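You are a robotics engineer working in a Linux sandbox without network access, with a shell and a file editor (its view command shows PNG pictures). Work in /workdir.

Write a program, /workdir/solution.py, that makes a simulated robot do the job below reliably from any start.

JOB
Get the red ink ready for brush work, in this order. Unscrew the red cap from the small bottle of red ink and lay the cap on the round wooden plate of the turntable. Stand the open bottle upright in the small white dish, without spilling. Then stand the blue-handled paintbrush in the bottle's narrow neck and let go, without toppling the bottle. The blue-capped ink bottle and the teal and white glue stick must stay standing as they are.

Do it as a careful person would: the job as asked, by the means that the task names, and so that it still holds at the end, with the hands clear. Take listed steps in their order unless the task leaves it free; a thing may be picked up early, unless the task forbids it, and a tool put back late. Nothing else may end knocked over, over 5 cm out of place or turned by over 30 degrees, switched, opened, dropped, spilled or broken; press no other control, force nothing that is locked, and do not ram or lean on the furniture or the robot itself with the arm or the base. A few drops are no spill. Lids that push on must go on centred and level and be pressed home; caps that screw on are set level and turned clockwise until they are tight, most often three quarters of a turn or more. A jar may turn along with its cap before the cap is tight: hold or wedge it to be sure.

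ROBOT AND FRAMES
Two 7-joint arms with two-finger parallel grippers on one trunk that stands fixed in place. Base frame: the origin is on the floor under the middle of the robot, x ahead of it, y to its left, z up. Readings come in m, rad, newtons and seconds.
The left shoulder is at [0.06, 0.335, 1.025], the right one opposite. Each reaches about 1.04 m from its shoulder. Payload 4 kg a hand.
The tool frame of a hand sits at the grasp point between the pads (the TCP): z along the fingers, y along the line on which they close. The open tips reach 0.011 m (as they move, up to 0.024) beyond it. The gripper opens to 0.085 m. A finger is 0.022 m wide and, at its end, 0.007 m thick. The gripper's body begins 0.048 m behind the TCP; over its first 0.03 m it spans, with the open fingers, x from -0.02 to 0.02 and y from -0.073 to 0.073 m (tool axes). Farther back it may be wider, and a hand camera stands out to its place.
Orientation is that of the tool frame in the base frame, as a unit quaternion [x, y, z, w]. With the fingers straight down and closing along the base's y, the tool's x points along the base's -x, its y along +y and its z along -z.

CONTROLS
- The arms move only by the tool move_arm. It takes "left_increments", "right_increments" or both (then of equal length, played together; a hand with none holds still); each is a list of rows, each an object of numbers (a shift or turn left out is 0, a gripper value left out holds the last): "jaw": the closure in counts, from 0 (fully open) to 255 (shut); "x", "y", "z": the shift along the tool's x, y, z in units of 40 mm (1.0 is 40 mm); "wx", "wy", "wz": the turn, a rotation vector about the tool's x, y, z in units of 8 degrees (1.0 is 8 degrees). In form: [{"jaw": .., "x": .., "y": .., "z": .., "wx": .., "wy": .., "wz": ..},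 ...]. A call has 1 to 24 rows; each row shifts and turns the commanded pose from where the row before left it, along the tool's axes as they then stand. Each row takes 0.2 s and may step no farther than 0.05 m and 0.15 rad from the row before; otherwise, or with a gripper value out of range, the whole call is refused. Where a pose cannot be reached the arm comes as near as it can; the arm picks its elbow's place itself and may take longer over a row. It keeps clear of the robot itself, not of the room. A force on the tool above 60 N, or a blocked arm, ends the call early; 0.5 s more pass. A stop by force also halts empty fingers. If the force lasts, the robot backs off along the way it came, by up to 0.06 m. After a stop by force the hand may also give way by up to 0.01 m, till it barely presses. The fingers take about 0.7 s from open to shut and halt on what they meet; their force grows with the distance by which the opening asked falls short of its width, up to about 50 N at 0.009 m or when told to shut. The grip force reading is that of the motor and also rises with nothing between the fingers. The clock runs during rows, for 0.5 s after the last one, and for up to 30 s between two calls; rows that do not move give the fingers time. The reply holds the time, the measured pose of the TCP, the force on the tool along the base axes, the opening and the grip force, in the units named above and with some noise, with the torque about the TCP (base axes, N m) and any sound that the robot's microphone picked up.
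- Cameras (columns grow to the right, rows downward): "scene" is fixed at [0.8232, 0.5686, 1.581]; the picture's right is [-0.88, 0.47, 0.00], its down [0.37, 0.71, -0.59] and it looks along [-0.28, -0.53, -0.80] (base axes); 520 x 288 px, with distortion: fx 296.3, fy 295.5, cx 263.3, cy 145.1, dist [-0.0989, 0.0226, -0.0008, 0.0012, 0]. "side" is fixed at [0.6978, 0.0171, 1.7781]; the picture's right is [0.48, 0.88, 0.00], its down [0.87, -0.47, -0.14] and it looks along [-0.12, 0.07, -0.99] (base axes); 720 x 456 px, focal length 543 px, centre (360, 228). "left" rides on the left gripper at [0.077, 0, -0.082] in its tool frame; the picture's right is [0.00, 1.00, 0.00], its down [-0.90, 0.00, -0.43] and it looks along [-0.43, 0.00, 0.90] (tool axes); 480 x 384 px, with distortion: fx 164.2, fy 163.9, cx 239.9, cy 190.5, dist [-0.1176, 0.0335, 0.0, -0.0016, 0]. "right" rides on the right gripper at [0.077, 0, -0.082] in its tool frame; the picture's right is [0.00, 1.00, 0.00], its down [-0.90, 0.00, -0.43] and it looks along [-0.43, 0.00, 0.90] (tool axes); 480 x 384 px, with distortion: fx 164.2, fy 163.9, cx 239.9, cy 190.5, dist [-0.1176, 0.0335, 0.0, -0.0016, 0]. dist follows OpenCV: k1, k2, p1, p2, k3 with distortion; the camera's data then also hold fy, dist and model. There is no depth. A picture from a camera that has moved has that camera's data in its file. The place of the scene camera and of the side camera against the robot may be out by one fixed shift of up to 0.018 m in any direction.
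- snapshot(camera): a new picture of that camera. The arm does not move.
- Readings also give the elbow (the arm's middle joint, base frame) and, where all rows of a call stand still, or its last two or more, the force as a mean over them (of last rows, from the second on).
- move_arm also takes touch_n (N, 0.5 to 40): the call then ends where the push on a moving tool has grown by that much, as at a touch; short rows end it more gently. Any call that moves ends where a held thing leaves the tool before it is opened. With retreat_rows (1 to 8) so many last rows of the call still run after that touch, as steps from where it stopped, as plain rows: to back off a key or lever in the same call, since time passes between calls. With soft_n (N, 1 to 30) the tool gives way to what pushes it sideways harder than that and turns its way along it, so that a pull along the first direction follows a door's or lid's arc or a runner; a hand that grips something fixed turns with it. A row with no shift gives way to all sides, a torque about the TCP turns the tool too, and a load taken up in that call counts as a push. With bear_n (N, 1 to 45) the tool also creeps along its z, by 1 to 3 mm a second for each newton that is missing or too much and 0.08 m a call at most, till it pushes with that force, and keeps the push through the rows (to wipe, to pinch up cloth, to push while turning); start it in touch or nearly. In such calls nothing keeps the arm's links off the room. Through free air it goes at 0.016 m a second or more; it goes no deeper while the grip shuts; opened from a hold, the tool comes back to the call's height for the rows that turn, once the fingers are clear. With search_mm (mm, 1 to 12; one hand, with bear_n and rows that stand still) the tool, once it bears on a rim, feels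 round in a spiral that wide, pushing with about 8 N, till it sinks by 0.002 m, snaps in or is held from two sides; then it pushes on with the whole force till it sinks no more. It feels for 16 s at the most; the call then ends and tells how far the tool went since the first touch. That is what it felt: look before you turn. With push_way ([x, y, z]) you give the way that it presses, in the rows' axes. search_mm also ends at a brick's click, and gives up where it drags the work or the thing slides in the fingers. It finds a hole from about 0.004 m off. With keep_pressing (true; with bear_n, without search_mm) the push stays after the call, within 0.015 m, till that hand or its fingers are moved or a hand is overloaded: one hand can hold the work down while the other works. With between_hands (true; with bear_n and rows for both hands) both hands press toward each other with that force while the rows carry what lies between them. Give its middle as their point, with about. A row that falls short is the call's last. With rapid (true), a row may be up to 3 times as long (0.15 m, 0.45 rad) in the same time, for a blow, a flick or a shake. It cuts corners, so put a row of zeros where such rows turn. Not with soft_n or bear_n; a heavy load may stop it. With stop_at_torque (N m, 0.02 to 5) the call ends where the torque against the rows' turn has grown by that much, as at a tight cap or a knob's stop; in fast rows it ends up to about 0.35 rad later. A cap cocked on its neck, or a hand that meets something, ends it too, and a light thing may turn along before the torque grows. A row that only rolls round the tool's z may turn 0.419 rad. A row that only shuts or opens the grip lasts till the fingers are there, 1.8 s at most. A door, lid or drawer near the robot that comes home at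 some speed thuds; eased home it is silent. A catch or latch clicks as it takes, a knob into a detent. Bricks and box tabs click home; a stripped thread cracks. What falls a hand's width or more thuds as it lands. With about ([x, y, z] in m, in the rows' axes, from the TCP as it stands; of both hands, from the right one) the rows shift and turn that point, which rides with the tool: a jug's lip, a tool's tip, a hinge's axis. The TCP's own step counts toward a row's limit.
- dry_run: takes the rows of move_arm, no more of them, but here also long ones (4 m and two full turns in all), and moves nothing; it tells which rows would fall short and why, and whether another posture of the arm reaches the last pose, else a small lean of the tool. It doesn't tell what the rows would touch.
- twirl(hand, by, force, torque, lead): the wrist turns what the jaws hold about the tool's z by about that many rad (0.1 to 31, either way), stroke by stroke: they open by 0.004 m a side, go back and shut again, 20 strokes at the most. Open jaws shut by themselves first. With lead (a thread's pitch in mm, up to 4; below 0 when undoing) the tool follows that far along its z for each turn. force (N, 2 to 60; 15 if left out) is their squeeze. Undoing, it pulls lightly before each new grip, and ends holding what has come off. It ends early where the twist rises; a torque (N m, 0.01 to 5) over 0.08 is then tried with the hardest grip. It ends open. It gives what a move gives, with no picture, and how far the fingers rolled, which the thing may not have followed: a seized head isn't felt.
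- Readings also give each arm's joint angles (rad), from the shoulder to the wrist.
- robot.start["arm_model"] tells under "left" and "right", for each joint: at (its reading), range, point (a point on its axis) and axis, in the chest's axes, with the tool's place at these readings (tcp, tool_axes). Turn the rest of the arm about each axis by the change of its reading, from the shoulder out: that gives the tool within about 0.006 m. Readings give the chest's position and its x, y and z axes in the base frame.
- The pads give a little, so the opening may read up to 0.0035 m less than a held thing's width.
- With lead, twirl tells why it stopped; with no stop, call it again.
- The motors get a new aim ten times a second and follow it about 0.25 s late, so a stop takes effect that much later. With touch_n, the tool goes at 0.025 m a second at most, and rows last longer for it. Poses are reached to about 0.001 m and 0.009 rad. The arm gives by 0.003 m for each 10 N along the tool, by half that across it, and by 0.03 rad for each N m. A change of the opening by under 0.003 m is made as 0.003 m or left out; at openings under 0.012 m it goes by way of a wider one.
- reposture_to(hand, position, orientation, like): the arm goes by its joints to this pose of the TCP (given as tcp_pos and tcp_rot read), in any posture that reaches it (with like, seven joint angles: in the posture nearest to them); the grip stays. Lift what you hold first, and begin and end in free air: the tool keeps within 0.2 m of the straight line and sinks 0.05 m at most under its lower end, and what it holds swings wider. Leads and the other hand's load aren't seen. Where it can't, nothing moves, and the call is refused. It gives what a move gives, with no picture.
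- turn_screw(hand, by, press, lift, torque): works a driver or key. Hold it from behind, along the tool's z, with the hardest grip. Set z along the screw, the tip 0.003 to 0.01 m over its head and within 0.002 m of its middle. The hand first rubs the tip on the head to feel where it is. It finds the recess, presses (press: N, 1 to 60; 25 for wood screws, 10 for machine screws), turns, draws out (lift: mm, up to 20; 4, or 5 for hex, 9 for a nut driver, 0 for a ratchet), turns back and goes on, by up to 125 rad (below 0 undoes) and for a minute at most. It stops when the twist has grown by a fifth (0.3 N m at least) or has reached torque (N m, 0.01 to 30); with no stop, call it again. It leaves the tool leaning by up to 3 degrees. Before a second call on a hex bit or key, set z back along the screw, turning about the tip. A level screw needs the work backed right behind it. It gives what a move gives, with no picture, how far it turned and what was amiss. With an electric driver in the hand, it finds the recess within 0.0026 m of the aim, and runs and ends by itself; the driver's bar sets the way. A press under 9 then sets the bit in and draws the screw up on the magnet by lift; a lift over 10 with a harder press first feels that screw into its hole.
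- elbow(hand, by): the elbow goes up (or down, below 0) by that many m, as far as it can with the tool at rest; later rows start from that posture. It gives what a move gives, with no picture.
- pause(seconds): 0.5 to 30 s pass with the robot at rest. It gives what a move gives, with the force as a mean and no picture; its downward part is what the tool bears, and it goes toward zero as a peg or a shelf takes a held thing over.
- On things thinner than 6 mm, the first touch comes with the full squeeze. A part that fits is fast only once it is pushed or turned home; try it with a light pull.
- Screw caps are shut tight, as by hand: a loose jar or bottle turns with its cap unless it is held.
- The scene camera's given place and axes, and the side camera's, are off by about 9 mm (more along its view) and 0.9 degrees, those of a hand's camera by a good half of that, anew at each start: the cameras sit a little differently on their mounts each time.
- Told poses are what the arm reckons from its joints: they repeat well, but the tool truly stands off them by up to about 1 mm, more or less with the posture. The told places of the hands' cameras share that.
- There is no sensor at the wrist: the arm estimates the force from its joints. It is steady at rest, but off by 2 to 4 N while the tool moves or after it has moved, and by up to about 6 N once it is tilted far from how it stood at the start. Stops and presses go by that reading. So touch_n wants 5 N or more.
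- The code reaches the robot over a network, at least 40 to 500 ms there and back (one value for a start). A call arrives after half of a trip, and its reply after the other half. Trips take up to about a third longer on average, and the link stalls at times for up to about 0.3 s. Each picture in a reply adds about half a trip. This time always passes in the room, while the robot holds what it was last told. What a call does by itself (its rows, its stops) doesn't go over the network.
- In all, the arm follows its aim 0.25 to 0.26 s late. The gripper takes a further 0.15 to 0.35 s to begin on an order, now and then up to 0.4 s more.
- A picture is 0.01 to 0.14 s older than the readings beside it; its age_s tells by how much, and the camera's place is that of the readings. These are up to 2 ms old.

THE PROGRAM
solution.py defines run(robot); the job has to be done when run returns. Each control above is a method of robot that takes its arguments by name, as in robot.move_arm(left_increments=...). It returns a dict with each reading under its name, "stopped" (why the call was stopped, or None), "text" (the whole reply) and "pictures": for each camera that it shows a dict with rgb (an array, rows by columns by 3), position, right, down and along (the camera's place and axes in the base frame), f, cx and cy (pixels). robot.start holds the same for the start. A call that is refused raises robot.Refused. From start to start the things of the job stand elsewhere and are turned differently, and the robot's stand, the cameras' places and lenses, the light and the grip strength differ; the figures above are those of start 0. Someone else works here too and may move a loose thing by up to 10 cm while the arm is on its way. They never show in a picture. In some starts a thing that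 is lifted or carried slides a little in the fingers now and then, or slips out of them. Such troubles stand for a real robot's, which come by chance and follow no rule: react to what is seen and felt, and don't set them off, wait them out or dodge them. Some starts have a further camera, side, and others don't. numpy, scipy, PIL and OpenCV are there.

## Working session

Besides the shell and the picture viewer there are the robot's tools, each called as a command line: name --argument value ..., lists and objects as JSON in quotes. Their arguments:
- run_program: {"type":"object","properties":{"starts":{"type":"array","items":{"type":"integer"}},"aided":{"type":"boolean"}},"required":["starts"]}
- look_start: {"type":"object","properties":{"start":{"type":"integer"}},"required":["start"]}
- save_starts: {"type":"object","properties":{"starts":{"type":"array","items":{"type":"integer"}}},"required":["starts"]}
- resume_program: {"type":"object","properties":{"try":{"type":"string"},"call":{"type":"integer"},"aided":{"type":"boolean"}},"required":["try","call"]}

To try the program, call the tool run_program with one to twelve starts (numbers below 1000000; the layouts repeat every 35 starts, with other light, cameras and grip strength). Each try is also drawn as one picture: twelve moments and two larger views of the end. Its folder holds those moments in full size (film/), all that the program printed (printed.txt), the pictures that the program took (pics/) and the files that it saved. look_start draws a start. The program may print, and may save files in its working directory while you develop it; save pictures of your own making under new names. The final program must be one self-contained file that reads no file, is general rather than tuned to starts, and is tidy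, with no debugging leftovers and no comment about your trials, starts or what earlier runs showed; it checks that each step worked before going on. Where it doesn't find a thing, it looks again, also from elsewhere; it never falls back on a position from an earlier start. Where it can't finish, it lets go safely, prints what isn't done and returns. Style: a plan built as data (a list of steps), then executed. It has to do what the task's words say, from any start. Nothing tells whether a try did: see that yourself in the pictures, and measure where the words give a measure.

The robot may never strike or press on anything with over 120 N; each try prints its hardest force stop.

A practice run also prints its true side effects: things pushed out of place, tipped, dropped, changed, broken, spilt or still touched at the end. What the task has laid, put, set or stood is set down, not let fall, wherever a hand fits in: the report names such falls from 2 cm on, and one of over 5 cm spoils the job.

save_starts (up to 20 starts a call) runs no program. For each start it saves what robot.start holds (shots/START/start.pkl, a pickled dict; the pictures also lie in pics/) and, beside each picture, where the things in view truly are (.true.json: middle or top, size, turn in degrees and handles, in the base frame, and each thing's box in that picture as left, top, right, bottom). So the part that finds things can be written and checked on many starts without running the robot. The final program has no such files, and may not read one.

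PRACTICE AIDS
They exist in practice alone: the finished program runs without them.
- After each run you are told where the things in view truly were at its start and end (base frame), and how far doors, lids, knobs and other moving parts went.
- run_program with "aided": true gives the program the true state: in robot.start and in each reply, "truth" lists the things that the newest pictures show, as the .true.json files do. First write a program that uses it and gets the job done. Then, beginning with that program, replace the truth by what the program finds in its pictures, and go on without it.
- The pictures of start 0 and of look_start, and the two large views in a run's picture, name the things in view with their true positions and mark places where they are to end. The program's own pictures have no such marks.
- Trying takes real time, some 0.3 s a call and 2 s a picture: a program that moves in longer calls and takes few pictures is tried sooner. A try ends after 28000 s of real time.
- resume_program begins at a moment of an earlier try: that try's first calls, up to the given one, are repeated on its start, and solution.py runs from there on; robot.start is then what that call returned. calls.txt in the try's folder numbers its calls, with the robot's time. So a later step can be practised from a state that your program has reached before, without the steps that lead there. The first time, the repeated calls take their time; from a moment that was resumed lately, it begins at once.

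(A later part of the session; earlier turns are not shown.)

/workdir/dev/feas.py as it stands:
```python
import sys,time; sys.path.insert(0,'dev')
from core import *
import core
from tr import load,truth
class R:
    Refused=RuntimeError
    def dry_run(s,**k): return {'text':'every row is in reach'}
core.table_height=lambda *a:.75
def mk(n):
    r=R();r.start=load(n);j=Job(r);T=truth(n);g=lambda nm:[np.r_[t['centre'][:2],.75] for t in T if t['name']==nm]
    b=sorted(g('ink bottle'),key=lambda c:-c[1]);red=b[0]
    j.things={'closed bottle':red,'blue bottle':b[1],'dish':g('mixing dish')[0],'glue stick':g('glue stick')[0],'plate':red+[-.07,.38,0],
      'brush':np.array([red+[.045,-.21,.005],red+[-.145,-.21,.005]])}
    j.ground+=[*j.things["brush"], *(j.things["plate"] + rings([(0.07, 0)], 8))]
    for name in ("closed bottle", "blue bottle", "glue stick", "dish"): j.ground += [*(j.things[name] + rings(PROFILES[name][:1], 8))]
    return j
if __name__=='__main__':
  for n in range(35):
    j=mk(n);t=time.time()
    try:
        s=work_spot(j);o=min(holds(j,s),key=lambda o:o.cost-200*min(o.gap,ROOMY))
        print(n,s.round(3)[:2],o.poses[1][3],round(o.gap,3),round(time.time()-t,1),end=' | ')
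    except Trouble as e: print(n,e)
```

```bash
cd /workdir/dev; cat src/5_steps.py; cat build.sh fault.sh
```

```text
# ------------------------------------------------------------------ taking and setting down

# How a thing is gripped: the tool's z that comes to the thing's axis, the height there, the
# opening on the way in, the widths that a good grip reads, and the leans, the best one first.
Grip = namedtuple("Grip", "depth height opening widths leans")

BY_CAP = Grip(0.0185, 0.052, 0.052, (0.028, 0.035), (25, 15, 35, 45))
BY_BODY = Grip(0.0175, 0.02, 0.06, (0.037, 0.044), (20, 10, 28, 36, 44))
BY_NECK = Grip(0.0185, 0.05, 0.046, (0.021, 0.031), (20, 10, 30, 40))
FROM_SIDE = Grip(0.011, 0.021, 0.064, (0.037, 0.044), (66,))
LOOSE_CAP = Grip(0.0185, 0.007, 0.044, (0.01, 0.035), (10, 0, 20, 30, 40))
BY_HANDLE = Grip(0.0185, 0.0, 0.026, (0.004, 0.013), (35, 25, 45))

STANDOFF = 0.075
LOW = 0.012             # how high above the table a bottle is carried
OVER_DISH = 0.04        # and how high over the dish's rim
STROKE = 60
PITCH = 0.003
BRUSH_GRIP = 0.115      # from the tip
DIP = (-0.025, 0.062)   # the tip's depth in the neck: before it goes in, and at the most
BRUSH_LEAN = 4          # away from the hand, so that it comes to rest on the far side


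def grip_pose(grip, place, heading, lean):
    return pose_with(grip.depth * UP, place + grip.height * UP, heading, lean)


def grip_option(job, arm, name, grip, pose, cost=0.0):
    poses = [backed(pose, STANDOFF), pose]
    if not arm.spans(poses):
        return Option(cost, poses, -1)
    swept = placed(arm.outline(grip.opening), np.linspace(*poses, 4))
    base = job.base(name, job.middle(name))[0] if name == "cap" else None
    return Option(cost, poses, job.gap(swept, skip=[name, base]))


def from_above(job, arm, name, grip, goal):
    """Grips from above, best those whose lean also lets the hand reach a goal."""
    place = job.things[name]
    for (rank, lean), turn in product(enumerate(grip.leans), range(-60, 61, 10)):
        pose = grip_pose(grip, place, job.toward(arm, place) + turn, lean)
        later = grip_pose(grip, goal, job.toward(arm, goal), lean - 4)
        cost = 0.2 * rank + abs(turn) / 120 + (0 if arm.spans(later) else 5)
        yield grip_option(job, arm, name, grip, pose, cost)


def close_in(job, arm, name, grip, options, aim):
    """Brings the open fingers near a thing, looking on the way, and gives the pose to grip it.
    aim gives that pose for the thing's newest place and a chosen pose."""
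    def as_planned(within):
        return job.stays(name, arm, within) and grip_option(job, arm, name, grip, aim(pose)).gap > 0

    for _ in range(5):
        hover, pose = job.choose(arm, options(), f"to take the {name}")
        job.travel(arm, hover)
        arm.open(grip.opening)
        if as_planned(0.012):
            touched = arm.move(backed(aim(pose), 0.035), step=0.01, touch=10)
            if not touched and as_planned(0.006):
                return aim(pose)
            arm.move(hover)
        job.seek(name, arm)
    raise Trouble(f"the {name} does not stay where it is seen")


def squeeze(arm, name, grip):
    """Shuts the fingers; if they don't hold the thing, they open and draw back."""
    if not grip.widths[0] < arm.shut() < grip.widths[1]:
        arm.open(grip.opening)
        arm.move(backed(arm.pose, STANDOFF))
        raise Trouble(f"the {arm.name} hand missed the {name}")


def take(job, arm, name, grip, options):
    """Grips a round thing where it stands."""
    pose = close_in(job, arm, name, grip, options,
                    lambda chosen: grip_pose(grip, job.things[name], *chosen[3:]))
    arm.settle(backed(pose, 0.035))
    if arm.feel_toward(pose, 0.003) > 0.005:
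        arm.move(backed(pose, STANDOFF))
        raise Trouble(f"the {arm.name} hand met something on its way to the {name}")
    squeeze(arm, name, grip)
    foot, closing = job.things[name], arm.frame[:, 1]
    foot = foot - closing * ((foot - arm.place) @ closing)
    job.things[name] = foot
    arm.hold(name, foot, foot + rings(PROFILES[name]))


def lift(arm, height):
    arm.move(shifted(arm.pose, height * UP), step=0.008)


def pick_up(job, arm, name, grips, goal, height):
    """Lifts a round thing to a height above the table, by the first grip for which there is room."""
    def has_room(grip):
        return any(option.gap > TIGHT for option in from_above(job, arm, name, grip, goal))

    grip = next(filter(has_room, grips), grips[0])
    take(job, arm, name, grip, lambda: from_above(job, arm, name, grip, goal))
    lift(arm, max(job.table + height - job.things[name][2], LOW))


def carry(job, arm, goal):
    """Takes a load to a pose. Where it has to go higher, it stays low till it is nearly there."""
    low = np.r_[goal[:2], arm.place[2], goal[3:]]
    if apart(low, arm.place) > 0.1 and goal[2] - low[2] > 0.015:
        near = shifted(low, 0.09 * unit(arm.place - low[:3]))
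        if job.room(arm, near) > ROOMY / 2:
            with suppress(NoWay):
                job.travel(arm, near)
    job.travel(arm, goal)


def set_down(job, arm, places, base, rise, slack):
    """Carries the load to the best of the places, sets it down, opens by the slack and checks it.
    places() gives (cost, place) pairs on the thing named base, or on the table if that is None."""
    load, lean, opening = arm.load, arm.pose[4], arm.load.width + slack

    def option(pose, cost=0.0):
        poses = [shifted(pose, rise * UP), pose]
        gap = job.gap(placed(arm.outline(opening), poses), skip=[base]) if arm.spans(poses) else -1
        return Option(cost + abs(pose[3] - arm.pose[3]) / 120, poses, gap)

    for _ in range(5):
        options = [option(pose_with(load.foot, place, job.toward(arm, place) + turn, lean), cost)
                   for (cost, place), turn in product(places(), range(-70, 71, 10))]
        hover, pose = job.choose(arm, options, f"to set the {load.name} down")
        planned = job.things.get(base)
        carry(job, arm, hover)
        view = job.look(arm)
        job.refresh(view)
        if base and not job.note(base, view):
            put_aside(job, arm)
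            job.seek(base, arm)
            raise Trouble(f"the {base} was not where it had been")
        shift = job.things[base] - planned if base else np.zeros(3)
        pose = shifted(pose, shift)
        if np.linalg.norm(shift) < 0.012 and option(pose).gap > 0:
            break
    else:
        raise Trouble(f"the place for the {load.name} does not stay as it is seen")
    arm.settle(shifted(pose, rise * UP))
    above = arm.feel_toward(shifted(pose, -0.008 * UP), 0.012) - 0.008
    if not -0.008 < above < 0.015:
        arm.move(shifted(pose, rise * UP), step=0.008)
        raise Trouble(f"the {load.name} did not come to rest where it should")
    job.things[load.name] = pose[:3] + axes(pose) @ load.foot
    arm.open(opening)
    lift(arm, STANDOFF)
    if not job.stays(load.name, arm, 0.008):
        job.seek(load.name, arm)


def free_spots(job, name, margin=0.01):
    """Places that keep clear of the other things, and that far inside what is known of the table."""
    hull = ConvexHull(np.array(job.ground)[:, :2])
    low, high = hull.min_bound, hull.max_bound
    for x, y in product(np.arange(low[0], high[0], 0.012), np.arange(low[1], high[1], 0.012)):
        place = np.array([x, y, job.table])
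        if (hull.equations @ [x, y, 1]).max() < -margin and job.gap(place[None], skip=[name]) > 0.04:
            yield place


def put_aside(job, arm):
    """Sets the load down on the table, near where it was taken."""
    origin = job.things[arm.load.name]
    spots = sorted(free_spots(job, arm.load.name), key=lambda place: apart(place, origin))[:60:4]
    set_down(job, arm, lambda: [(apart(place, origin), place) for place in spots], None, OVER_DISH, 0.015)


# ------------------------------------------------------------------ the steps

def locate(job, views):
    """Finds the things in all the pictures together. The height at which their lines of sight
    meet refines the table's."""
    heights = []
    for name in ("closed bottle", "blue bottle", "dish", "glue stick", "plate"):
        seen = [(view.eye, place) for view in views if (place := job.find(name, view)) is not None]
        if seen:
            eyes, places = map(np.array, zip(*seen))
            job.things[name] = meeting_point(eyes, places + mark_height(name) * UP) - mark_height(name) * UP
            if len(seen) > 3 and name not in ("glue stick", "plate"):
                heights.append(job.things[name][2])
    if heights:
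        job.table += np.clip(np.median(heights) - job.table, -0.005, 0.005)
    for place in job.things.values():
        place[2] = job.table
    brushes = [(view.slant(brush[0]), brush) for view in views if (brush := job.find("brush", view)) is not None]
    if brushes:
        job.things["brush"] = min(brushes, key=lambda pair: pair[0])[1]


def survey(job):
    """Calibrates both hand cameras and finds the things."""
    job.things.clear()
    job.travel(job.left, job.station(job.left, (*PARKED[:3], *LOOKOUTS[0][3:])))
    views = []
    for arm in (job.right, job.left):
        own, poses = [], []
        for lookout in LOOKOUTS:
            job.travel(arm, job.station(arm, lookout))
            own.append(job.look(arm))
            poses.append(arm.pose)
        job.park(arm)
        arm.camera, job.table = calibrate(own, poses, job.table)
        views += own
    locate(job, views)
    for name in ("closed bottle", "dish", "plate", "brush", "blue bottle", "glue stick"):
        if name not in job.things:
            with suppress(Trouble) if name in ("blue bottle", "glue stick") else nullcontext():
                job.seek(name, job.left)
    for name, place in job.things.items():
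        job.ground += [*(place if name == "brush" else place + rings([(min(PROFILES[name][0][0], 0.07), 0)], 8))]


def surveyed(job):
    return bool(job.ground)


def turning_pose(place, heading):
    return grip_pose(BY_CAP, place, heading, 0)


def holds(job, place, spare=0.008):
    """The right hand's holds on a bottle at this place that leave the left hand room to turn the cap."""
    left, name = job.left, "closed bottle"
    if not left.spans([turning_pose(place + spare * unit(place - left.shoulder), 0)]):
        return
    for heading in range(0, 101, 10):
        pose = grip_pose(FROM_SIDE, place, heading, FROM_SIDE.leans[0])
        option = grip_option(job, job.right, name, FROM_SIDE, pose, abs(heading - 45) / 100)
        if option.gap > TIGHT:
            turning = [turning_pose(place, heading + turn) for turn in (-STROKE / 2, 0, STROKE / 2)]
            gap = job.gap(placed(hand_points(BY_CAP.opening), turning), skip=[name])
            yield option._replace(gap=min(option.gap, gap))


def work_spot(job):
    """The best place for the bottle while it is opened."""
    here = job.things["closed bottle"]
    rated = [(option.cost + 2 * apart(place, here) - 200 * min(option.gap, ROOMY), place)
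             for place in free_spots(job, "closed bottle")
             for option in holds(job, place, spare=0.014) if option.gap > 2 * TIGHT]
    if not rated:
        raise Trouble("there is no place where both hands reach the bottle")
    return min(rated, key=lambda pair: pair[0])[1]


def bring_bottle(job):
    """Stands the closed bottle where both hands can work on it."""
    job.park(job.right)
    if not job.left.load:
        pick_up(job, job.left, "closed bottle", [BY_CAP], work_spot(job), LOW)
    set_down(job, job.left, lambda: [(0, work_spot(job))], None, LOW, 0.02)


def bottle_at_hand(job):
    if bottle_open(job) or job.right.load:
        return True
    return not job.left.load and any(o.gap > TIGHT for o in holds(job, job.things["closed bottle"]))


def cap_is_loose(job):
    """Pulls a little on the cap. If it still holds, the other hand comes along."""
    before = job.right.place[2]
    for pulls in (1, 2):
        job.left.nudge(0.005)
        job.right.check_load()
        if job.right.place[2] - before > 0.002:
            job.left.nudge(-0.005 * pulls)
            return False
    return True


def unscrew_cap(job):
    """The right hand holds the bottle while the left turns the cap off, stroke by stroke."""
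    left, right, name = job.left, job.right, "closed bottle"
    if not right.load:
        job.park(left)
        take(job, right, name, FROM_SIDE, lambda: holds(job, job.things[name]))
    heading = right.pose[3] - STROKE / 2
    job.travel(left, shifted(turning_pose(job.things[name], heading), 0.09 * UP))
    left.open(BY_CAP.opening)
    pose = turning_pose(job.things[name], heading)
    left.move(shifted(pose, 0.025 * UP))
    if left.feel_toward(pose, 0.003) > 0.005:
        raise Trouble("the left hand met something on its way to the cap")
    for stroke in range(20):
        squeeze(left, "cap", BY_CAP)
        climb = PITCH * STROKE / 360 if stroke < 8 else 0
        left.nudge(climb, STROKE)
        if cap_is_loose(job):
            break
        left.open(0.041)
        # Having let go, the hand rests over the cap's axis.
        pose = np.r_[left.place[:2], pose[2] + climb, pose[3:]]
        left.nudge(0, -STROKE)
        left.settle(pose)
    else:
        raise Trouble("the cap does not come off")
    cap = left.place - (BY_CAP.depth + BY_CAP.height - CAP_SEAT) * UP
    left.hold("cap", cap, cap + rings(PROFILES["cap"]))
    job.things["cap"], job.things["open bottle"] = cap, job.things.pop(name)
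    right.load = right.load._replace(name="open bottle")
    lift(left, 0.025)


def bottle_open(job):
    return "open bottle" in job.things


def release_bottle(job):
    right = job.right
    right.open(FROM_SIDE.opening)
    right.move(backed(right.pose, STANDOFF))
    job.park(right)


def bottle_released(job):
    return job.right.load is None or job.right.load.name == "brush"


def lay_cap(job):
    def places():
        offsets = np.r_[[np.zeros(3)], rings([(0.03, 0), (0.055, 0)], 6)]
        return [(20 * np.linalg.norm(o), job.things["plate"] + PLATE_TOP * UP + o) for o in offsets]

    job.park(job.right)
    if not job.left.load:
        pick_up(job, job.left, "cap", [LOOSE_CAP], places()[0][1], PLATE_TOP + 0.02)
    set_down(job, job.left, places, "plate", 0.02, 0.02)


def cap_on_plate(job):
    if job.left.load:
        return not job.held("cap")
    return apart(job.things["cap"], job.things["plate"]) < 0.075


def stand_bottle(job):
    job.park(job.right)
    if not job.left.load:
        job.seek("dish", job.left)
        pick_up(job, job.left, "open bottle", [BY_BODY, BY_NECK], job.things["dish"], LOW)
    set_down(job, job.left, lambda: [(0, job.things["dish"] + DISH_FLOOR * UP)], "dish",
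             OVER_DISH - DISH_FLOOR, 0.007)


def bottle_in_dish(job):
    return not job.held("open bottle") and apart(job.things["open bottle"], job.things["dish"]) < 0.011


def hold_brush(arm, brush):
    arm.hold("brush", brush[0], np.linspace(*brush, 20))


def brush_grip(brush, along, heading, lean):
    """The pose that grips a lying brush that far from its tip, headed along it the nearer way."""
    way = unit(brush[1] - brush[0])
    heading += (bearing(way) - heading + 90) % 180 - 90
    return grip_pose(BY_HANDLE, brush[0] + along * way, heading, lean)


def dipping_grips(brush):
    """Grips with the tip on the camera's side, from which the hand can turn the brush upright."""
    heading = bearing(brush[0] - brush[1])
    for (rank, lean), shift in product(enumerate(BY_HANDLE.leans), (0, 0.02, -0.01)):
        yield 0.2 * rank + 20 * abs(shift), brush_grip(brush, BRUSH_GRIP + shift, heading, lean)


def moving_grips(brush):
    """Any grips that will do to move the brush."""
    heading = bearing(brush[0] - brush[1])
    for along, turn, lean in product(np.arange(0.04, 0.18, 0.015), (0, -180, 180), range(-30, 31, 15)):
        cost = 10 * abs(along - 0.09) + abs(lean) / 60 + abs(turn) / 180
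        yield cost, brush_grip(brush, along, heading + turn, lean)


def grip_brush(job, arm, grips):
    """Lifts the lying brush by the best of the grips."""
    def options():
        return [grip_option(job, arm, "brush", BY_HANDLE, pose, cost) for cost, pose in grips(job.things["brush"])]

    def aim(chosen):
        tip, end = brush = job.things["brush"]
        along = (placed(BY_HANDLE.depth * UP[None], chosen)[0] - tip) @ unit(end - tip)
        return brush_grip(brush, along, *chosen[3:])

    pose = close_in(job, arm, "brush", BY_HANDLE, options, aim)
    arm.move(shifted(pose, 0.018 * UP), step=0.01)
    if arm.feel_toward(shifted(pose, -0.007 * UP), 0.015) > 0.016:
        arm.move(backed(pose, STANDOFF))
        raise Trouble(f"the {arm.name} hand met something on its way to the brush")
    lift(arm, 0.0012)
    squeeze(arm, "brush", BY_HANDLE)
    hold_brush(arm, job.things["brush"])
    # A brush that has rolled under a rim is drawn out sideways first.
    aside = max(np.outer([0, 0.025, -0.025], arm.frame[:, 1]),
                key=lambda shift: min(job.gap(arm.located(arm.load.points) + shift), 0.008))
    arm.settle(shifted(arm.pose, aside))
    lift(arm, 0.03)


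def lay_brush(job, arm):
    """Lays the held brush down where the right hand can take it for dipping."""
    ends = arm.load.points[[0, -1]]
    ahead, _, down = ends[0] - ends[1]
    lean = np.degrees(np.arctan(down / ahead))

    def options():
        spots = list(free_spots(job, "brush", margin=0.055))[::3]
        for spot, turn, flip in product(spots, (0, -25, 25), (0,) if ahead > 0 else (-180, 180)):
            pose = pose_with(ends.mean(axis=0), spot + BRUSH_RADIUS * UP, turn + flip, lean)
            later = next(dipping_grips(placed(ends, pose)))[1]
            if job.right.spans(later):
                option = grip_option(job, arm, "brush", BY_HANDLE, pose, 5 * apart(spot, arm.place) + abs(turn) / 50)
                yield Option(option.cost, [shifted(pose, 0.03 * UP), pose],
                             min(option.gap, job.gap(placed(hand_points(BY_HANDLE.opening), later))))

    hover, pose = job.choose(arm, options(), "to lay the brush down")
    job.travel(arm, hover)
    arm.feel_toward(shifted(pose, -0.005 * UP), 0.012)
    job.things["brush"] = arm.located(ends)
    arm.open(BY_HANDLE.opening)
    arm.move(backed(arm.pose, STANDOFF))


def take_brush(job):
    """The right hand takes the brush. If it lies awkwardly, either hand takes it to lay it better."""
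    left, right = job.left, job.right
    for arm in (left, right):
        if arm.load:
            lay_brush(job, arm)
    for arm, grips in ((right, dipping_grips), (right, moving_grips), (left, moving_grips)):
        job.park(job.other(arm))
        with suppress(NoWay):
            return grip_brush(job, arm, grips)
    job.seek("brush", right)
    raise Trouble("neither hand can get at the brush")


def brush_in_hand(job):
    if job.right.load:
        return any(option.gap > TIGHT for option in dips(job))
    return brush_in_bottle(job)


def dip_pose(job, heading, depth):
    """The pose that has the held brush on a line through the neck, its tip that deep inside."""
    load = job.right.load
    way = unit(load.foot - load.points[-1])
    lean = BRUSH_LEAN - np.degrees(np.arctan2(way[0], way[2]))
    return pose_with(load.foot - depth * way, job.things["open bottle"] + NECK_TOP * UP, heading, lean)


def dips(job, best=-150, weight=0.01):
    """The right hand's ways to lower the held brush into the neck, best those near a heading."""
    for heading in range(-210, -79, 10):
        poses = [dip_pose(job, heading, depth) for depth in DIP]
        if -70 < poses[0][4] < -30 and job.right.spans(poses):
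            swept = placed(hand_points(0.04), [*poses, backed(poses[1], STANDOFF)])
            yield Option(weight * abs(heading - best), poses, job.gap(swept))


def views_of_held_brush(job):
    """The left hand's pictures of the brush in the right: from where it is, then from elsewhere."""
    left, right = job.left, job.right
    yield job.look(left)
    for turn, slant in ((115, 50), (65, 50), (90, 30)):
        with suppress(NoWay):
            yield job.watch(left, right.located(right.load.points[5]), right.pose[3] + turn, slant, 0.24)


def start_over(job, reason):
    """Takes the brush away and looks for the bottle anew."""
    job.park(job.left)
    job.park(job.right)
    job.seek("open bottle", job.left)
    raise Trouble(reason)


def check_aim(job):
    """Notes how the brush sits in the fingers, and makes sure that the bottle has not been moved."""
    right, planned = job.right, job.things["open bottle"]
    for view in views_of_held_brush(job):
        job.note("dish", view, slack=MOVED)
        if (brush := job.find_held(view, right)) is not None:
            break
    else:
        raise Trouble("the brush in the right hand cannot be made out")
    hold_brush(right, brush)
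    seen = job.note("open bottle", view, slack=MOVED) or job.note("open bottle", job.look(right), slack=MOVED)
    if not seen or job.things["open bottle"] is not planned:
        start_over(job, "the open bottle was not where it had been")


def aim_brush(job):
    """Brings the held brush upright over the neck, and gives the poses before and after it goes in."""
    right, what = job.right, "to bring the brush to the bottle"
    job.park(job.left)
    hover, _ = job.choose(right, dips(job), what)
    job.travel(right, hover)
    job.face(job.left, job.things["open bottle"] + (NECK_TOP + 0.03) * UP, hover[3] + 90, 40, 0.24)
    for _ in range(4):
        check_aim(job)
        hover, deep = job.choose(right, dips(job, hover[3], weight=0.2), what)
        if np.linalg.norm(hover[:3] - right.place) < 0.004 and abs(hover - right.pose)[3:].max() < 3:
            right.settle(hover)
            return hover, deep
        job.travel(right, hover)
    raise Trouble("the brush does not keep still in the fingers")


def stand_brush(job):
    """Lowers the brush till it touches the bottle's floor, sees that it is inside, and lets go."""
    left, right = job.left, job.right
    hover, deep = aim_brush(job)
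    neck = job.things["open bottle"] + NECK_TOP * UP
    short = right.feel_toward(deep, 0.02)
    brush = job.find_held(job.look(left), right)
    if short > 0.028 or (brush is not None and off_line(neck, brush[0], unit(brush[1] - brush[0])) > 0.011):
        right.move(hover, step=0.006)
        start_over(job, "the brush did not go into the neck")
    job.things["brush"] = right.located(right.load.points[[0, -1]])
    right.open(0.016)
    right.open(0.036)
    right.move(backed(right.pose, STANDOFF + 0.01), step=0.012)
    job.note("brush", job.look(left))


def brush_in_bottle(job):
    return not job.held("brush") and upright(job.things["brush"])


def withdraw(job):
    """Looks at each result once more, and parks both hands."""
    left = job.left
    job.park(job.right)
    for names, target in ((("brush", "dish"), job.things["open bottle"] + 0.08 * UP),
                          (("cap", "plate"), job.things["cap"])):
        view = job.watch(left, target, job.toward(left, target), 40, 0.28)
        for name in names:
            if not job.note(name, view, slack=MOVED):
                job.seek(name, left)
    job.park(left)
    job.checked = all(step.done(job) for step in PLAN[:-1])


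# ------------------------------------------------------------------ the plan

Step = namedtuple("Step", "what do done tries")

PLAN = [
    Step("find the things", survey, surveyed, 2),
    Step("stand the red ink where both hands reach it", bring_bottle, bottle_at_hand, 6),
    Step("unscrew the red cap", unscrew_cap, bottle_open, 5),
    Step("let go of the open bottle", release_bottle, bottle_released, 2),
    Step("lay the cap on the turntable's plate", lay_cap, cap_on_plate, 6),
    Step("stand the open bottle in the dish", stand_bottle, bottle_in_dish, 6),
    Step("take up the brush", take_brush, brush_in_hand, 12),
    Step("stand the brush in the bottle's neck", stand_brush, brush_in_bottle, 7),
    Step("draw the hands back and check the work", withdraw, lambda job: job.checked, 3),
]


def regroup(job):
    """After trouble, brings the empty hands up out of the way and looks for what they lost."""
    lost = []
    for arm in (job.left, job.right):
        if arm.lost:
            job.things[arm.lost.name] = job.fallen(arm, arm.lost)
            lost.append((arm.lost.name, arm))
            arm.lost = None
        if not arm.load:
            if arm.squeezing:
                arm.open(max(arm.opening + 0.015, 0.05))
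            job.rise(arm)
    for name, arm in lost:
        job.seek(name, arm)


def let_go(job, arm):
    """Puts down what a hand still holds, and parks it."""
    if arm is job.right and not bottle_released(job):
        release_bottle(job)
    elif arm.load and arm.load.name == "brush":
        lay_brush(job, arm)
    elif arm.load:
        put_aside(job, arm)
    job.park(arm)


def attempt(job, what, action, *arguments):
    """Runs an action and tells whether it went through."""
    try:
        action(job, *arguments)
    except (Trouble, job.robot.Refused) as trouble:
        print(f"While trying to {what}: {trouble}.")
        return False
    return True


def run(robot):
    job = Job(robot)
    tries = {step: step.tries for step in PLAN}
    while step := next((step for step in PLAN if not step.done(job)), None):
        if not tries[step]:
            for arm in (job.left, job.right):
                attempt(job, f"free the {arm.name} hand", let_go, arm)
            print("Not done: " + "; ".join(later.what for later in PLAN[PLAN.index(step):]) + ".")
            return
        tries[step] -= 1
        if not attempt(job, step.what, step.do):
            attempt(job, "regroup", regroup)
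    print("The job is done.")
#!/bin/bash
cd /workdir/dev
cat src/[0-9]_*.py > core.py
if [ -n "$1" ]; then cat core.py hook_$1.py > ../solution.py; else cp core.py ../solution.py; fi
python3 -c "import ast;ast.parse(open('/workdir/solution.py').read())"
#!/bin/bash
cd /workdir/dev
python3 - "$1" "${2:-0}" <<'PY'
import sys
open('hook_fault.py','w').write(open('hook_fault_t.py').read().replace('__FAULTS__',sys.argv[1]).replace('__SEED__',sys.argv[2]))
PY
./build.sh fault
```

```bash
cd /workdir/dev; cat hook_fault_t.py; echo ------; cat hook_log.py; echo -----; cat feas2.py
```

```text
# ---------------- development hook (truth in place of vision, logging)
import pickle, sys, traceback
np.set_printoptions(suppress=True, precision=4, linewidth=200)
LOG = []
DETAIL = False
import builtins
_DBG = []
def print(*a):
    line = ' '.join(str(x) for x in a); _DBG.append(line)
    if not line.startswith('   ') and not line.startswith('table'): builtins.print(line)
_S = {}
def _caller():
    f = sys._getframe(2); out = []
    while f and f.f_code.co_name != 'run':
        out.append(f.f_code.co_name); f = f.f_back
    return '<'.join(out)
_look0 = Job.look
class _Spy:
    def __init__(s, r): s._r = r
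    def __getattr__(s, k): return getattr(s._r, k)
    def snapshot(s, **k):
        r = s._r.snapshot(**k); _S['_truth'] = r.get('truth'); return r
def _look(self, arm):
    v = _look0(self, arm); pic = v.picture; v.truth = _S['_truth']; v.n = len(LOG)
    small = dict(pic); small['rgb'] = cv2.imencode('.png', np.asarray(pic['rgb']))[1]
    LOG.append(dict(hand=arm.name, pic=small, truth=v.truth, who=_caller(), place=arm.place, frame=arm.frame, opening=arm.opening, table=self.table,
                    things={k: np.array(x) for k, x in self.things.items()}, load=None if not arm.load else tuple(arm.load),
                    other=(self.other(arm).pose, self.other(arm).opening, None if not self.other(arm).load else tuple(self.other(arm).load))))
    _track(v.truth, len(LOG) - 1, _caller())
    return v
Job.look = _look
def _ids(truth):
    out = {}
    for kind, names in (('ink bottle', ('red', 'blue')), ('ink bottle cap', ('cap', 'bluecap'))):
        L = [t for t in truth if t['name'] == kind]
        if names[0] not in _S: 
            if len(L) == 2: L.sort(key=lambda t: -t['centre'][1]); out.update(zip(names, L))
            continue
        d = lambda t, n: np.linalg.norm(np.subtract(t['centre'], _S[n]['centre']))
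        if len(L) == 2: L.sort(key=lambda t: d(t, names[1])); out[names[1]], out[names[0]] = L
        elif L: out[names[1] if d(L[0], names[1]) < .01 else names[0]] = L[0]
    for t in truth:
        k = {'mixing dish': 'dish', 'ink brush': 'brush', 'glue stick': 'glue stick', 'turntable plate': 'plate'}.get(t['name'])
        if k and not (k == 'brush' and t['size'][0] < .0105): out[k] = t
    return out
def _track(truth, n, who):
    if truth is None: return
    I = _ids(truth); LOG[-1]['ids'] = I
    for k, t in I.items():
        if k in _S and k != 'bluecap' and (np.abs(np.subtract(t['centre'], _S[k]['centre'])).max() > .0015 or abs(t.get('tilt', 0) - _S[k].get('tilt', 0)) > 2):
            print('   T', n, who[:40], k, t['centre'], t.get('yaw'), t.get('tilt'))
        _S[k] = t
def _true(name):
    t = _S.get({'closed bottle': 'red', 'open bottle': 'red', 'blue bottle': 'blue'}.get(name, name))
    if t is None: return None
    return np.array(t['centre']) - UP * {'closed bottle': .028, 'open bottle': .028, 'blue bottle': .028, 'cap': .0065, 'dish': .015, 'plate': .038, 'glue stick': .048, 'brush': 0}[name]
_note = Job.note
def _note2(self, name, view, *a, **k):
    before = self.things.get(name); r = _note(self, name, view, *a, **k); c = _caller()
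    if self.things.get(name) is not before or not c.startswith('refresh'):
        T = _true(name); e = None if T is None or name not in self.things else ((self.middle(name) - T) * 1000).round(1)
        print('   note', view.n, c[:50], name, 'seen' if r else 'UNSEEN', 'upd' if self.things.get(name) is not before else '', 'err', e, 'BAD' if r and e is not None and abs(e).max() > 9 else '')
    return r
Job.note = _note2
_locate = locate
def locate(job, views):
    _locate(job, views)
    print('   located table %.4f' % job.table, {k: None if _true(k) is None else ((job.middle(k) - _true(k))[:2] * 1000).round(1).tolist() for k in job.things})
_fh = Job.find_held
def _fh2(self, view, arm):
    b = _fh(self, view, arm); ref = arm.located(arm.load.points[[0, -1]]); T = _true('brush')
    print('   held', view.n, None if b is None else (((b - ref)[0] * 1000).round(1), None if T is None else ((b.mean(0) - T) * 1000).round(1)))
    return b
Job.find_held = _fh2
_play = Arm.play
def _play2(self, rows, **o):
    r = _play(self, rows, **o)
    if DETAIL and 'unscrew' in _caller() and 'take' not in _caller() and 'travel' not in _caller(): print('     ', _caller()[:12], self.place, self.read('wrist_force'), self.readings['right_tcp_pos'], self.readings['left_ft_torque'][2])
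    if r: print('   stop', self.name, _caller()[:60], self.place, self.read('wrist_force'), self.readings['stopped'][:200].replace('the force on the tool changed by as much as was asked', 'TOUCH').split(';')[0])
    return r
Arm.play = _play2
_shut = Arm.shut
def _shut2(self):
    w = _shut(self); print('   shut', self.name, w, self.pose.round(4), self.read('wrist_force'), self.readings['time_s']); return w
Arm.shut = _shut2
_run = run
def run(robot):
    if 'truth' in robot.start: _S.update(_ids(robot.start['truth']))
    try: _run(_Spy(robot))
    except Exception: print(traceback.format_exc())
    finally: pickle.dump(LOG, open('log.pkl', 'wb')); open('debug.txt', 'w').write('\n'.join(_DBG) + '\n')


# ---------------- fault injection
FAULTS = __FAULTS__
_F = {}
_attempt = attempt
def _shiftbelief(job, names, turn=False):
    rng = _F['rng']
    for _ in range(50):
        a = rng.uniform(0, 6.28); d = rng.uniform(.04, .1) * np.array([np.cos(a), np.sin(a), 0])
        new = job.middle(names[0]) + d
        if job.gap(new[None] * [1, 1, 0] + job.table * UP, skip=names) > .04 and .55 < new[0] < .82: break
    for n in names: job.things[n] = job.things[n] + d
    if turn:
        m = job.middle(names[0]); job.things[names[0]] = m + Rotation.from_euler('z', rng.uniform(-30, 30), degrees=True).apply(job.things[names[0]] - m)
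    print('INJECT belief', names, d.round(3))
def _fire(key):
    if key in _F['todo']: _F['todo'].remove(key); return True
def attempt(job, what, action, *a):
    _F['job'] = job
    if action is bring_bottle and _fire('move closed'): _shiftbelief(job, ['closed bottle'])
    if action is stand_bottle and _fire('move open'): _shiftbelief(job, ['open bottle'])
    if action is stand_bottle and _fire('move dish'): _shiftbelief(job, ['dish'])
    if action is take_brush and _fire('move brush'): _shiftbelief(job, ['brush'], True)
    if action is stand_brush and _fire('move both'): _shiftbelief(job, ['dish', 'open bottle'])
    return _attempt(job, what, action, *a)
_move = Arm.move
def _move2(self, *path, step=0.03, touch=None):
    c = _caller(); key = self.load and 'drop ' + self.load.name
    if key and c.startswith('travel') and ('set_down' in c or 'aim_brush' in c) and 'face' not in c and _fire(key):
        poses = between([self.pose, *path], step, 7); rng = _F['rng']
        k = int(rng.integers(max(1, len(poses) - 6), len(poses) + 1)) if key == 'drop open bottle' else int(rng.integers(1, len(poses) + 1))
        for first in range(0, max(0, k - 4), 20): self.play(self.rows(poses[first:min(first + 20, k - 4)]))
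        first = max(0, k - 4); rows = self.rows(poses[first:k + 2]); w = self.opening
        rows[max(0, k - first - 2)]['jaw'] = round(255 * (1 - (w + .008) / FULL_OPENING))
        self.play(rows); self.heading = poses[k - 1][3]; self.play([{'jaw': 255}])
        print('INJECT', key, k, 'of', len(poses), self.place.round(3))
        self.readings['stopped'] = f'({self.name} hand): the held thing left'; self.check_load()
    return _move(self, *path, step=step, touch=touch)
Arm.move = _move2
_run1 = run
def run(robot):
    _F['rng'] = rng = np.random.default_rng(int(np.asarray(robot.start['pictures']['left']['rgb']).sum()) + __SEED__)
    _F['todo'] = [k for k, p in FAULTS.items() if rng.uniform() < p]
    _run1(robot)
------


# ---------------- development hook (truth in place of vision, logging)
import pickle, sys, traceback
np.set_printoptions(suppress=True, precision=4, linewidth=200)
LOG = []
DETAIL = False
import builtins
_DBG = []
def print(*a):
    line = ' '.join(str(x) for x in a); _DBG.append(line)
    if not line.startswith('   ') and not line.startswith('table'): builtins.print(line)
_S = {}
def _caller():
    f = sys._getframe(2); out = []
    while f and f.f_code.co_name != 'run':
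        out.append(f.f_code.co_name); f = f.f_back
    return '<'.join(out)
_look0 = Job.look
class _Spy:
    def __init__(s, r): s._r = r
    def __getattr__(s, k): return getattr(s._r, k)
    def snapshot(s, **k):
        r = s._r.snapshot(**k); _S['_truth'] = r.get('truth'); return r
def _look(self, arm):
    v = _look0(self, arm); pic = v.picture; v.truth = _S['_truth']; v.n = len(LOG)
    small = dict(pic); small['rgb'] = cv2.imencode('.png', np.asarray(pic['rgb']))[1]
    LOG.append(dict(hand=arm.name, pic=small, truth=v.truth, who=_caller(), place=arm.place, frame=arm.frame, opening=arm.opening, table=self.table,
                    things={k: np.array(x) for k, x in self.things.items()}, load=None if not arm.load else tuple(arm.load),
                    other=(self.other(arm).pose, self.other(arm).opening, None if not self.other(arm).load else tuple(self.other(arm).load))))
    _track(v.truth, len(LOG) - 1, _caller())
    return v
Job.look = _look
def _ids(truth):
    out = {}
    for kind, names in (('ink bottle', ('red', 'blue')), ('ink bottle cap', ('cap', 'bluecap'))):
        L = [t for t in truth if t['name'] == kind]
        if names[0] not in _S: 
            if len(L) == 2: L.sort(key=lambda t: -t['centre'][1]); out.update(zip(names, L))
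            continue
        d = lambda t, n: np.linalg.norm(np.subtract(t['centre'], _S[n]['centre']))
        if len(L) == 2: L.sort(key=lambda t: d(t, names[1])); out[names[1]], out[names[0]] = L
        elif L: out[names[1] if d(L[0], names[1]) < .01 else names[0]] = L[0]
    for t in truth:
        k = {'mixing dish': 'dish', 'ink brush': 'brush', 'glue stick': 'glue stick', 'turntable plate': 'plate'}.get(t['name'])
        if k and not (k == 'brush' and t['size'][0] < .0105): out[k] = t
    return out
def _track(truth, n, who):
    if truth is None: return
    I = _ids(truth); LOG[-1]['ids'] = I
    for k, t in I.items():
        if k in _S and k != 'bluecap' and (np.abs(np.subtract(t['centre'], _S[k]['centre'])).max() > .0015 or abs(t.get('tilt', 0) - _S[k].get('tilt', 0)) > 2):
            print('   T', n, who[:40], k, t['centre'], t.get('yaw'), t.get('tilt'))
        _S[k] = t
def _true(name):
    t = _S.get({'closed bottle': 'red', 'open bottle': 'red', 'blue bottle': 'blue'}.get(name, name))
    if t is None: return None
    return np.array(t['centre']) - UP * {'closed bottle': .028, 'open bottle': .028, 'blue bottle': .028, 'cap': .0065, 'dish': .015, 'plate': .038, 'glue stick': .048, 'brush': 0}[name]
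_note = Job.note
def _note2(self, name, view, *a, **k):
    before = self.things.get(name); r = _note(self, name, view, *a, **k); c = _caller()
    if self.things.get(name) is not before or not c.startswith('refresh'):
        T = _true(name); e = None if T is None or name not in self.things else ((self.middle(name) - T) * 1000).round(1)
        print('   note', view.n, c[:50], name, 'seen' if r else 'UNSEEN', 'upd' if self.things.get(name) is not before else '', 'err', e, 'BAD' if r and e is not None and abs(e).max() > 9 else '')
    return r
Job.note = _note2
_locate = locate
def locate(job, views):
    _locate(job, views)
    print('   located table %.4f' % job.table, {k: None if _true(k) is None else ((job.middle(k) - _true(k))[:2] * 1000).round(1).tolist() for k in job.things})
_fh = Job.find_held
def _fh2(self, view, arm):
    b = _fh(self, view, arm); ref = arm.located(arm.load.points[[0, -1]]); T = _true('brush')
    print('   held', view.n, None if b is None else (((b - ref)[0] * 1000).round(1), None if T is None else ((b.mean(0) - T) * 1000).round(1)))
    return b
Job.find_held = _fh2
_play = Arm.play
def _play2(self, rows, **o):
    r = _play(self, rows, **o)
    if DETAIL and 'unscrew' in _caller() and 'take' not in _caller() and 'travel' not in _caller(): print('     ', _caller()[:12], self.place, self.read('wrist_force'), self.readings['right_tcp_pos'], self.readings['left_ft_torque'][2])
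    if r: print('   stop', self.name, _caller()[:60], self.place, self.read('wrist_force'), self.readings['stopped'][:200].replace('the force on the tool changed by as much as was asked', 'TOUCH').split(';')[0])
    return r
Arm.play = _play2
_shut = Arm.shut
def _shut2(self):
    w = _shut(self); print('   shut', self.name, w, self.pose.round(4), self.read('wrist_force'), self.readings['time_s']); return w
Arm.shut = _shut2
_run = run
def run(robot):
    if 'truth' in robot.start: _S.update(_ids(robot.start['truth']))
    try: _run(_Spy(robot))
    except Exception: print(traceback.format_exc())
    finally: pickle.dump(LOG, open('log.pkl', 'wb')); open('debug.txt', 'w').write('\n'.join(_DBG) + '\n')
-----
# the awkward brushes of the last batch, offline: is there a grip and a place to lay them?
import sys,time; sys.path.insert(0,'dev')
from data import *
from feas import mk
for s in (45,46,49,52):
    L=pickle.load(open(f'runs/021_start{s}/log.pkl','rb')); j=mk(s%35); j.things={k:np.array(x) for k,x in L[-1]['things'].items()}
    b=true(L[-1],'brush'); j.things['brush']=b
    print(s,b.round(3).tolist(),j.things['dish'].round(3))
    for arm,g in ((j.right,dipping_grips),(j.right,moving_grips),(j.left,moving_grips)):
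        O=sorted([o for o in (grip_option(j,arm,'brush',BY_HANDLE,p,c) for c,p in g(b)) if o.gap>TIGHT],key=lambda o:o.cost-200*min(o.gap,ROOMY))
        print('  ',arm.name,g.__name__,len(O),O and (O[0].poses[1].round(3),round(O[0].gap,3)))
```

```bash
cd /workdir/dev; ./fault.sh "{'drop brush':1}" 0; tail -5 ../solution.py
```

```text
_run1 = run
def run(robot):
    _F['rng'] = rng = np.random.default_rng(int(np.asarray(robot.start['pictures']['left']['rgb']).sum()) + 0)
    _F['todo'] = [k for k, p in FAULTS.items() if rng.uniform() < p]
    _run1(robot)
```

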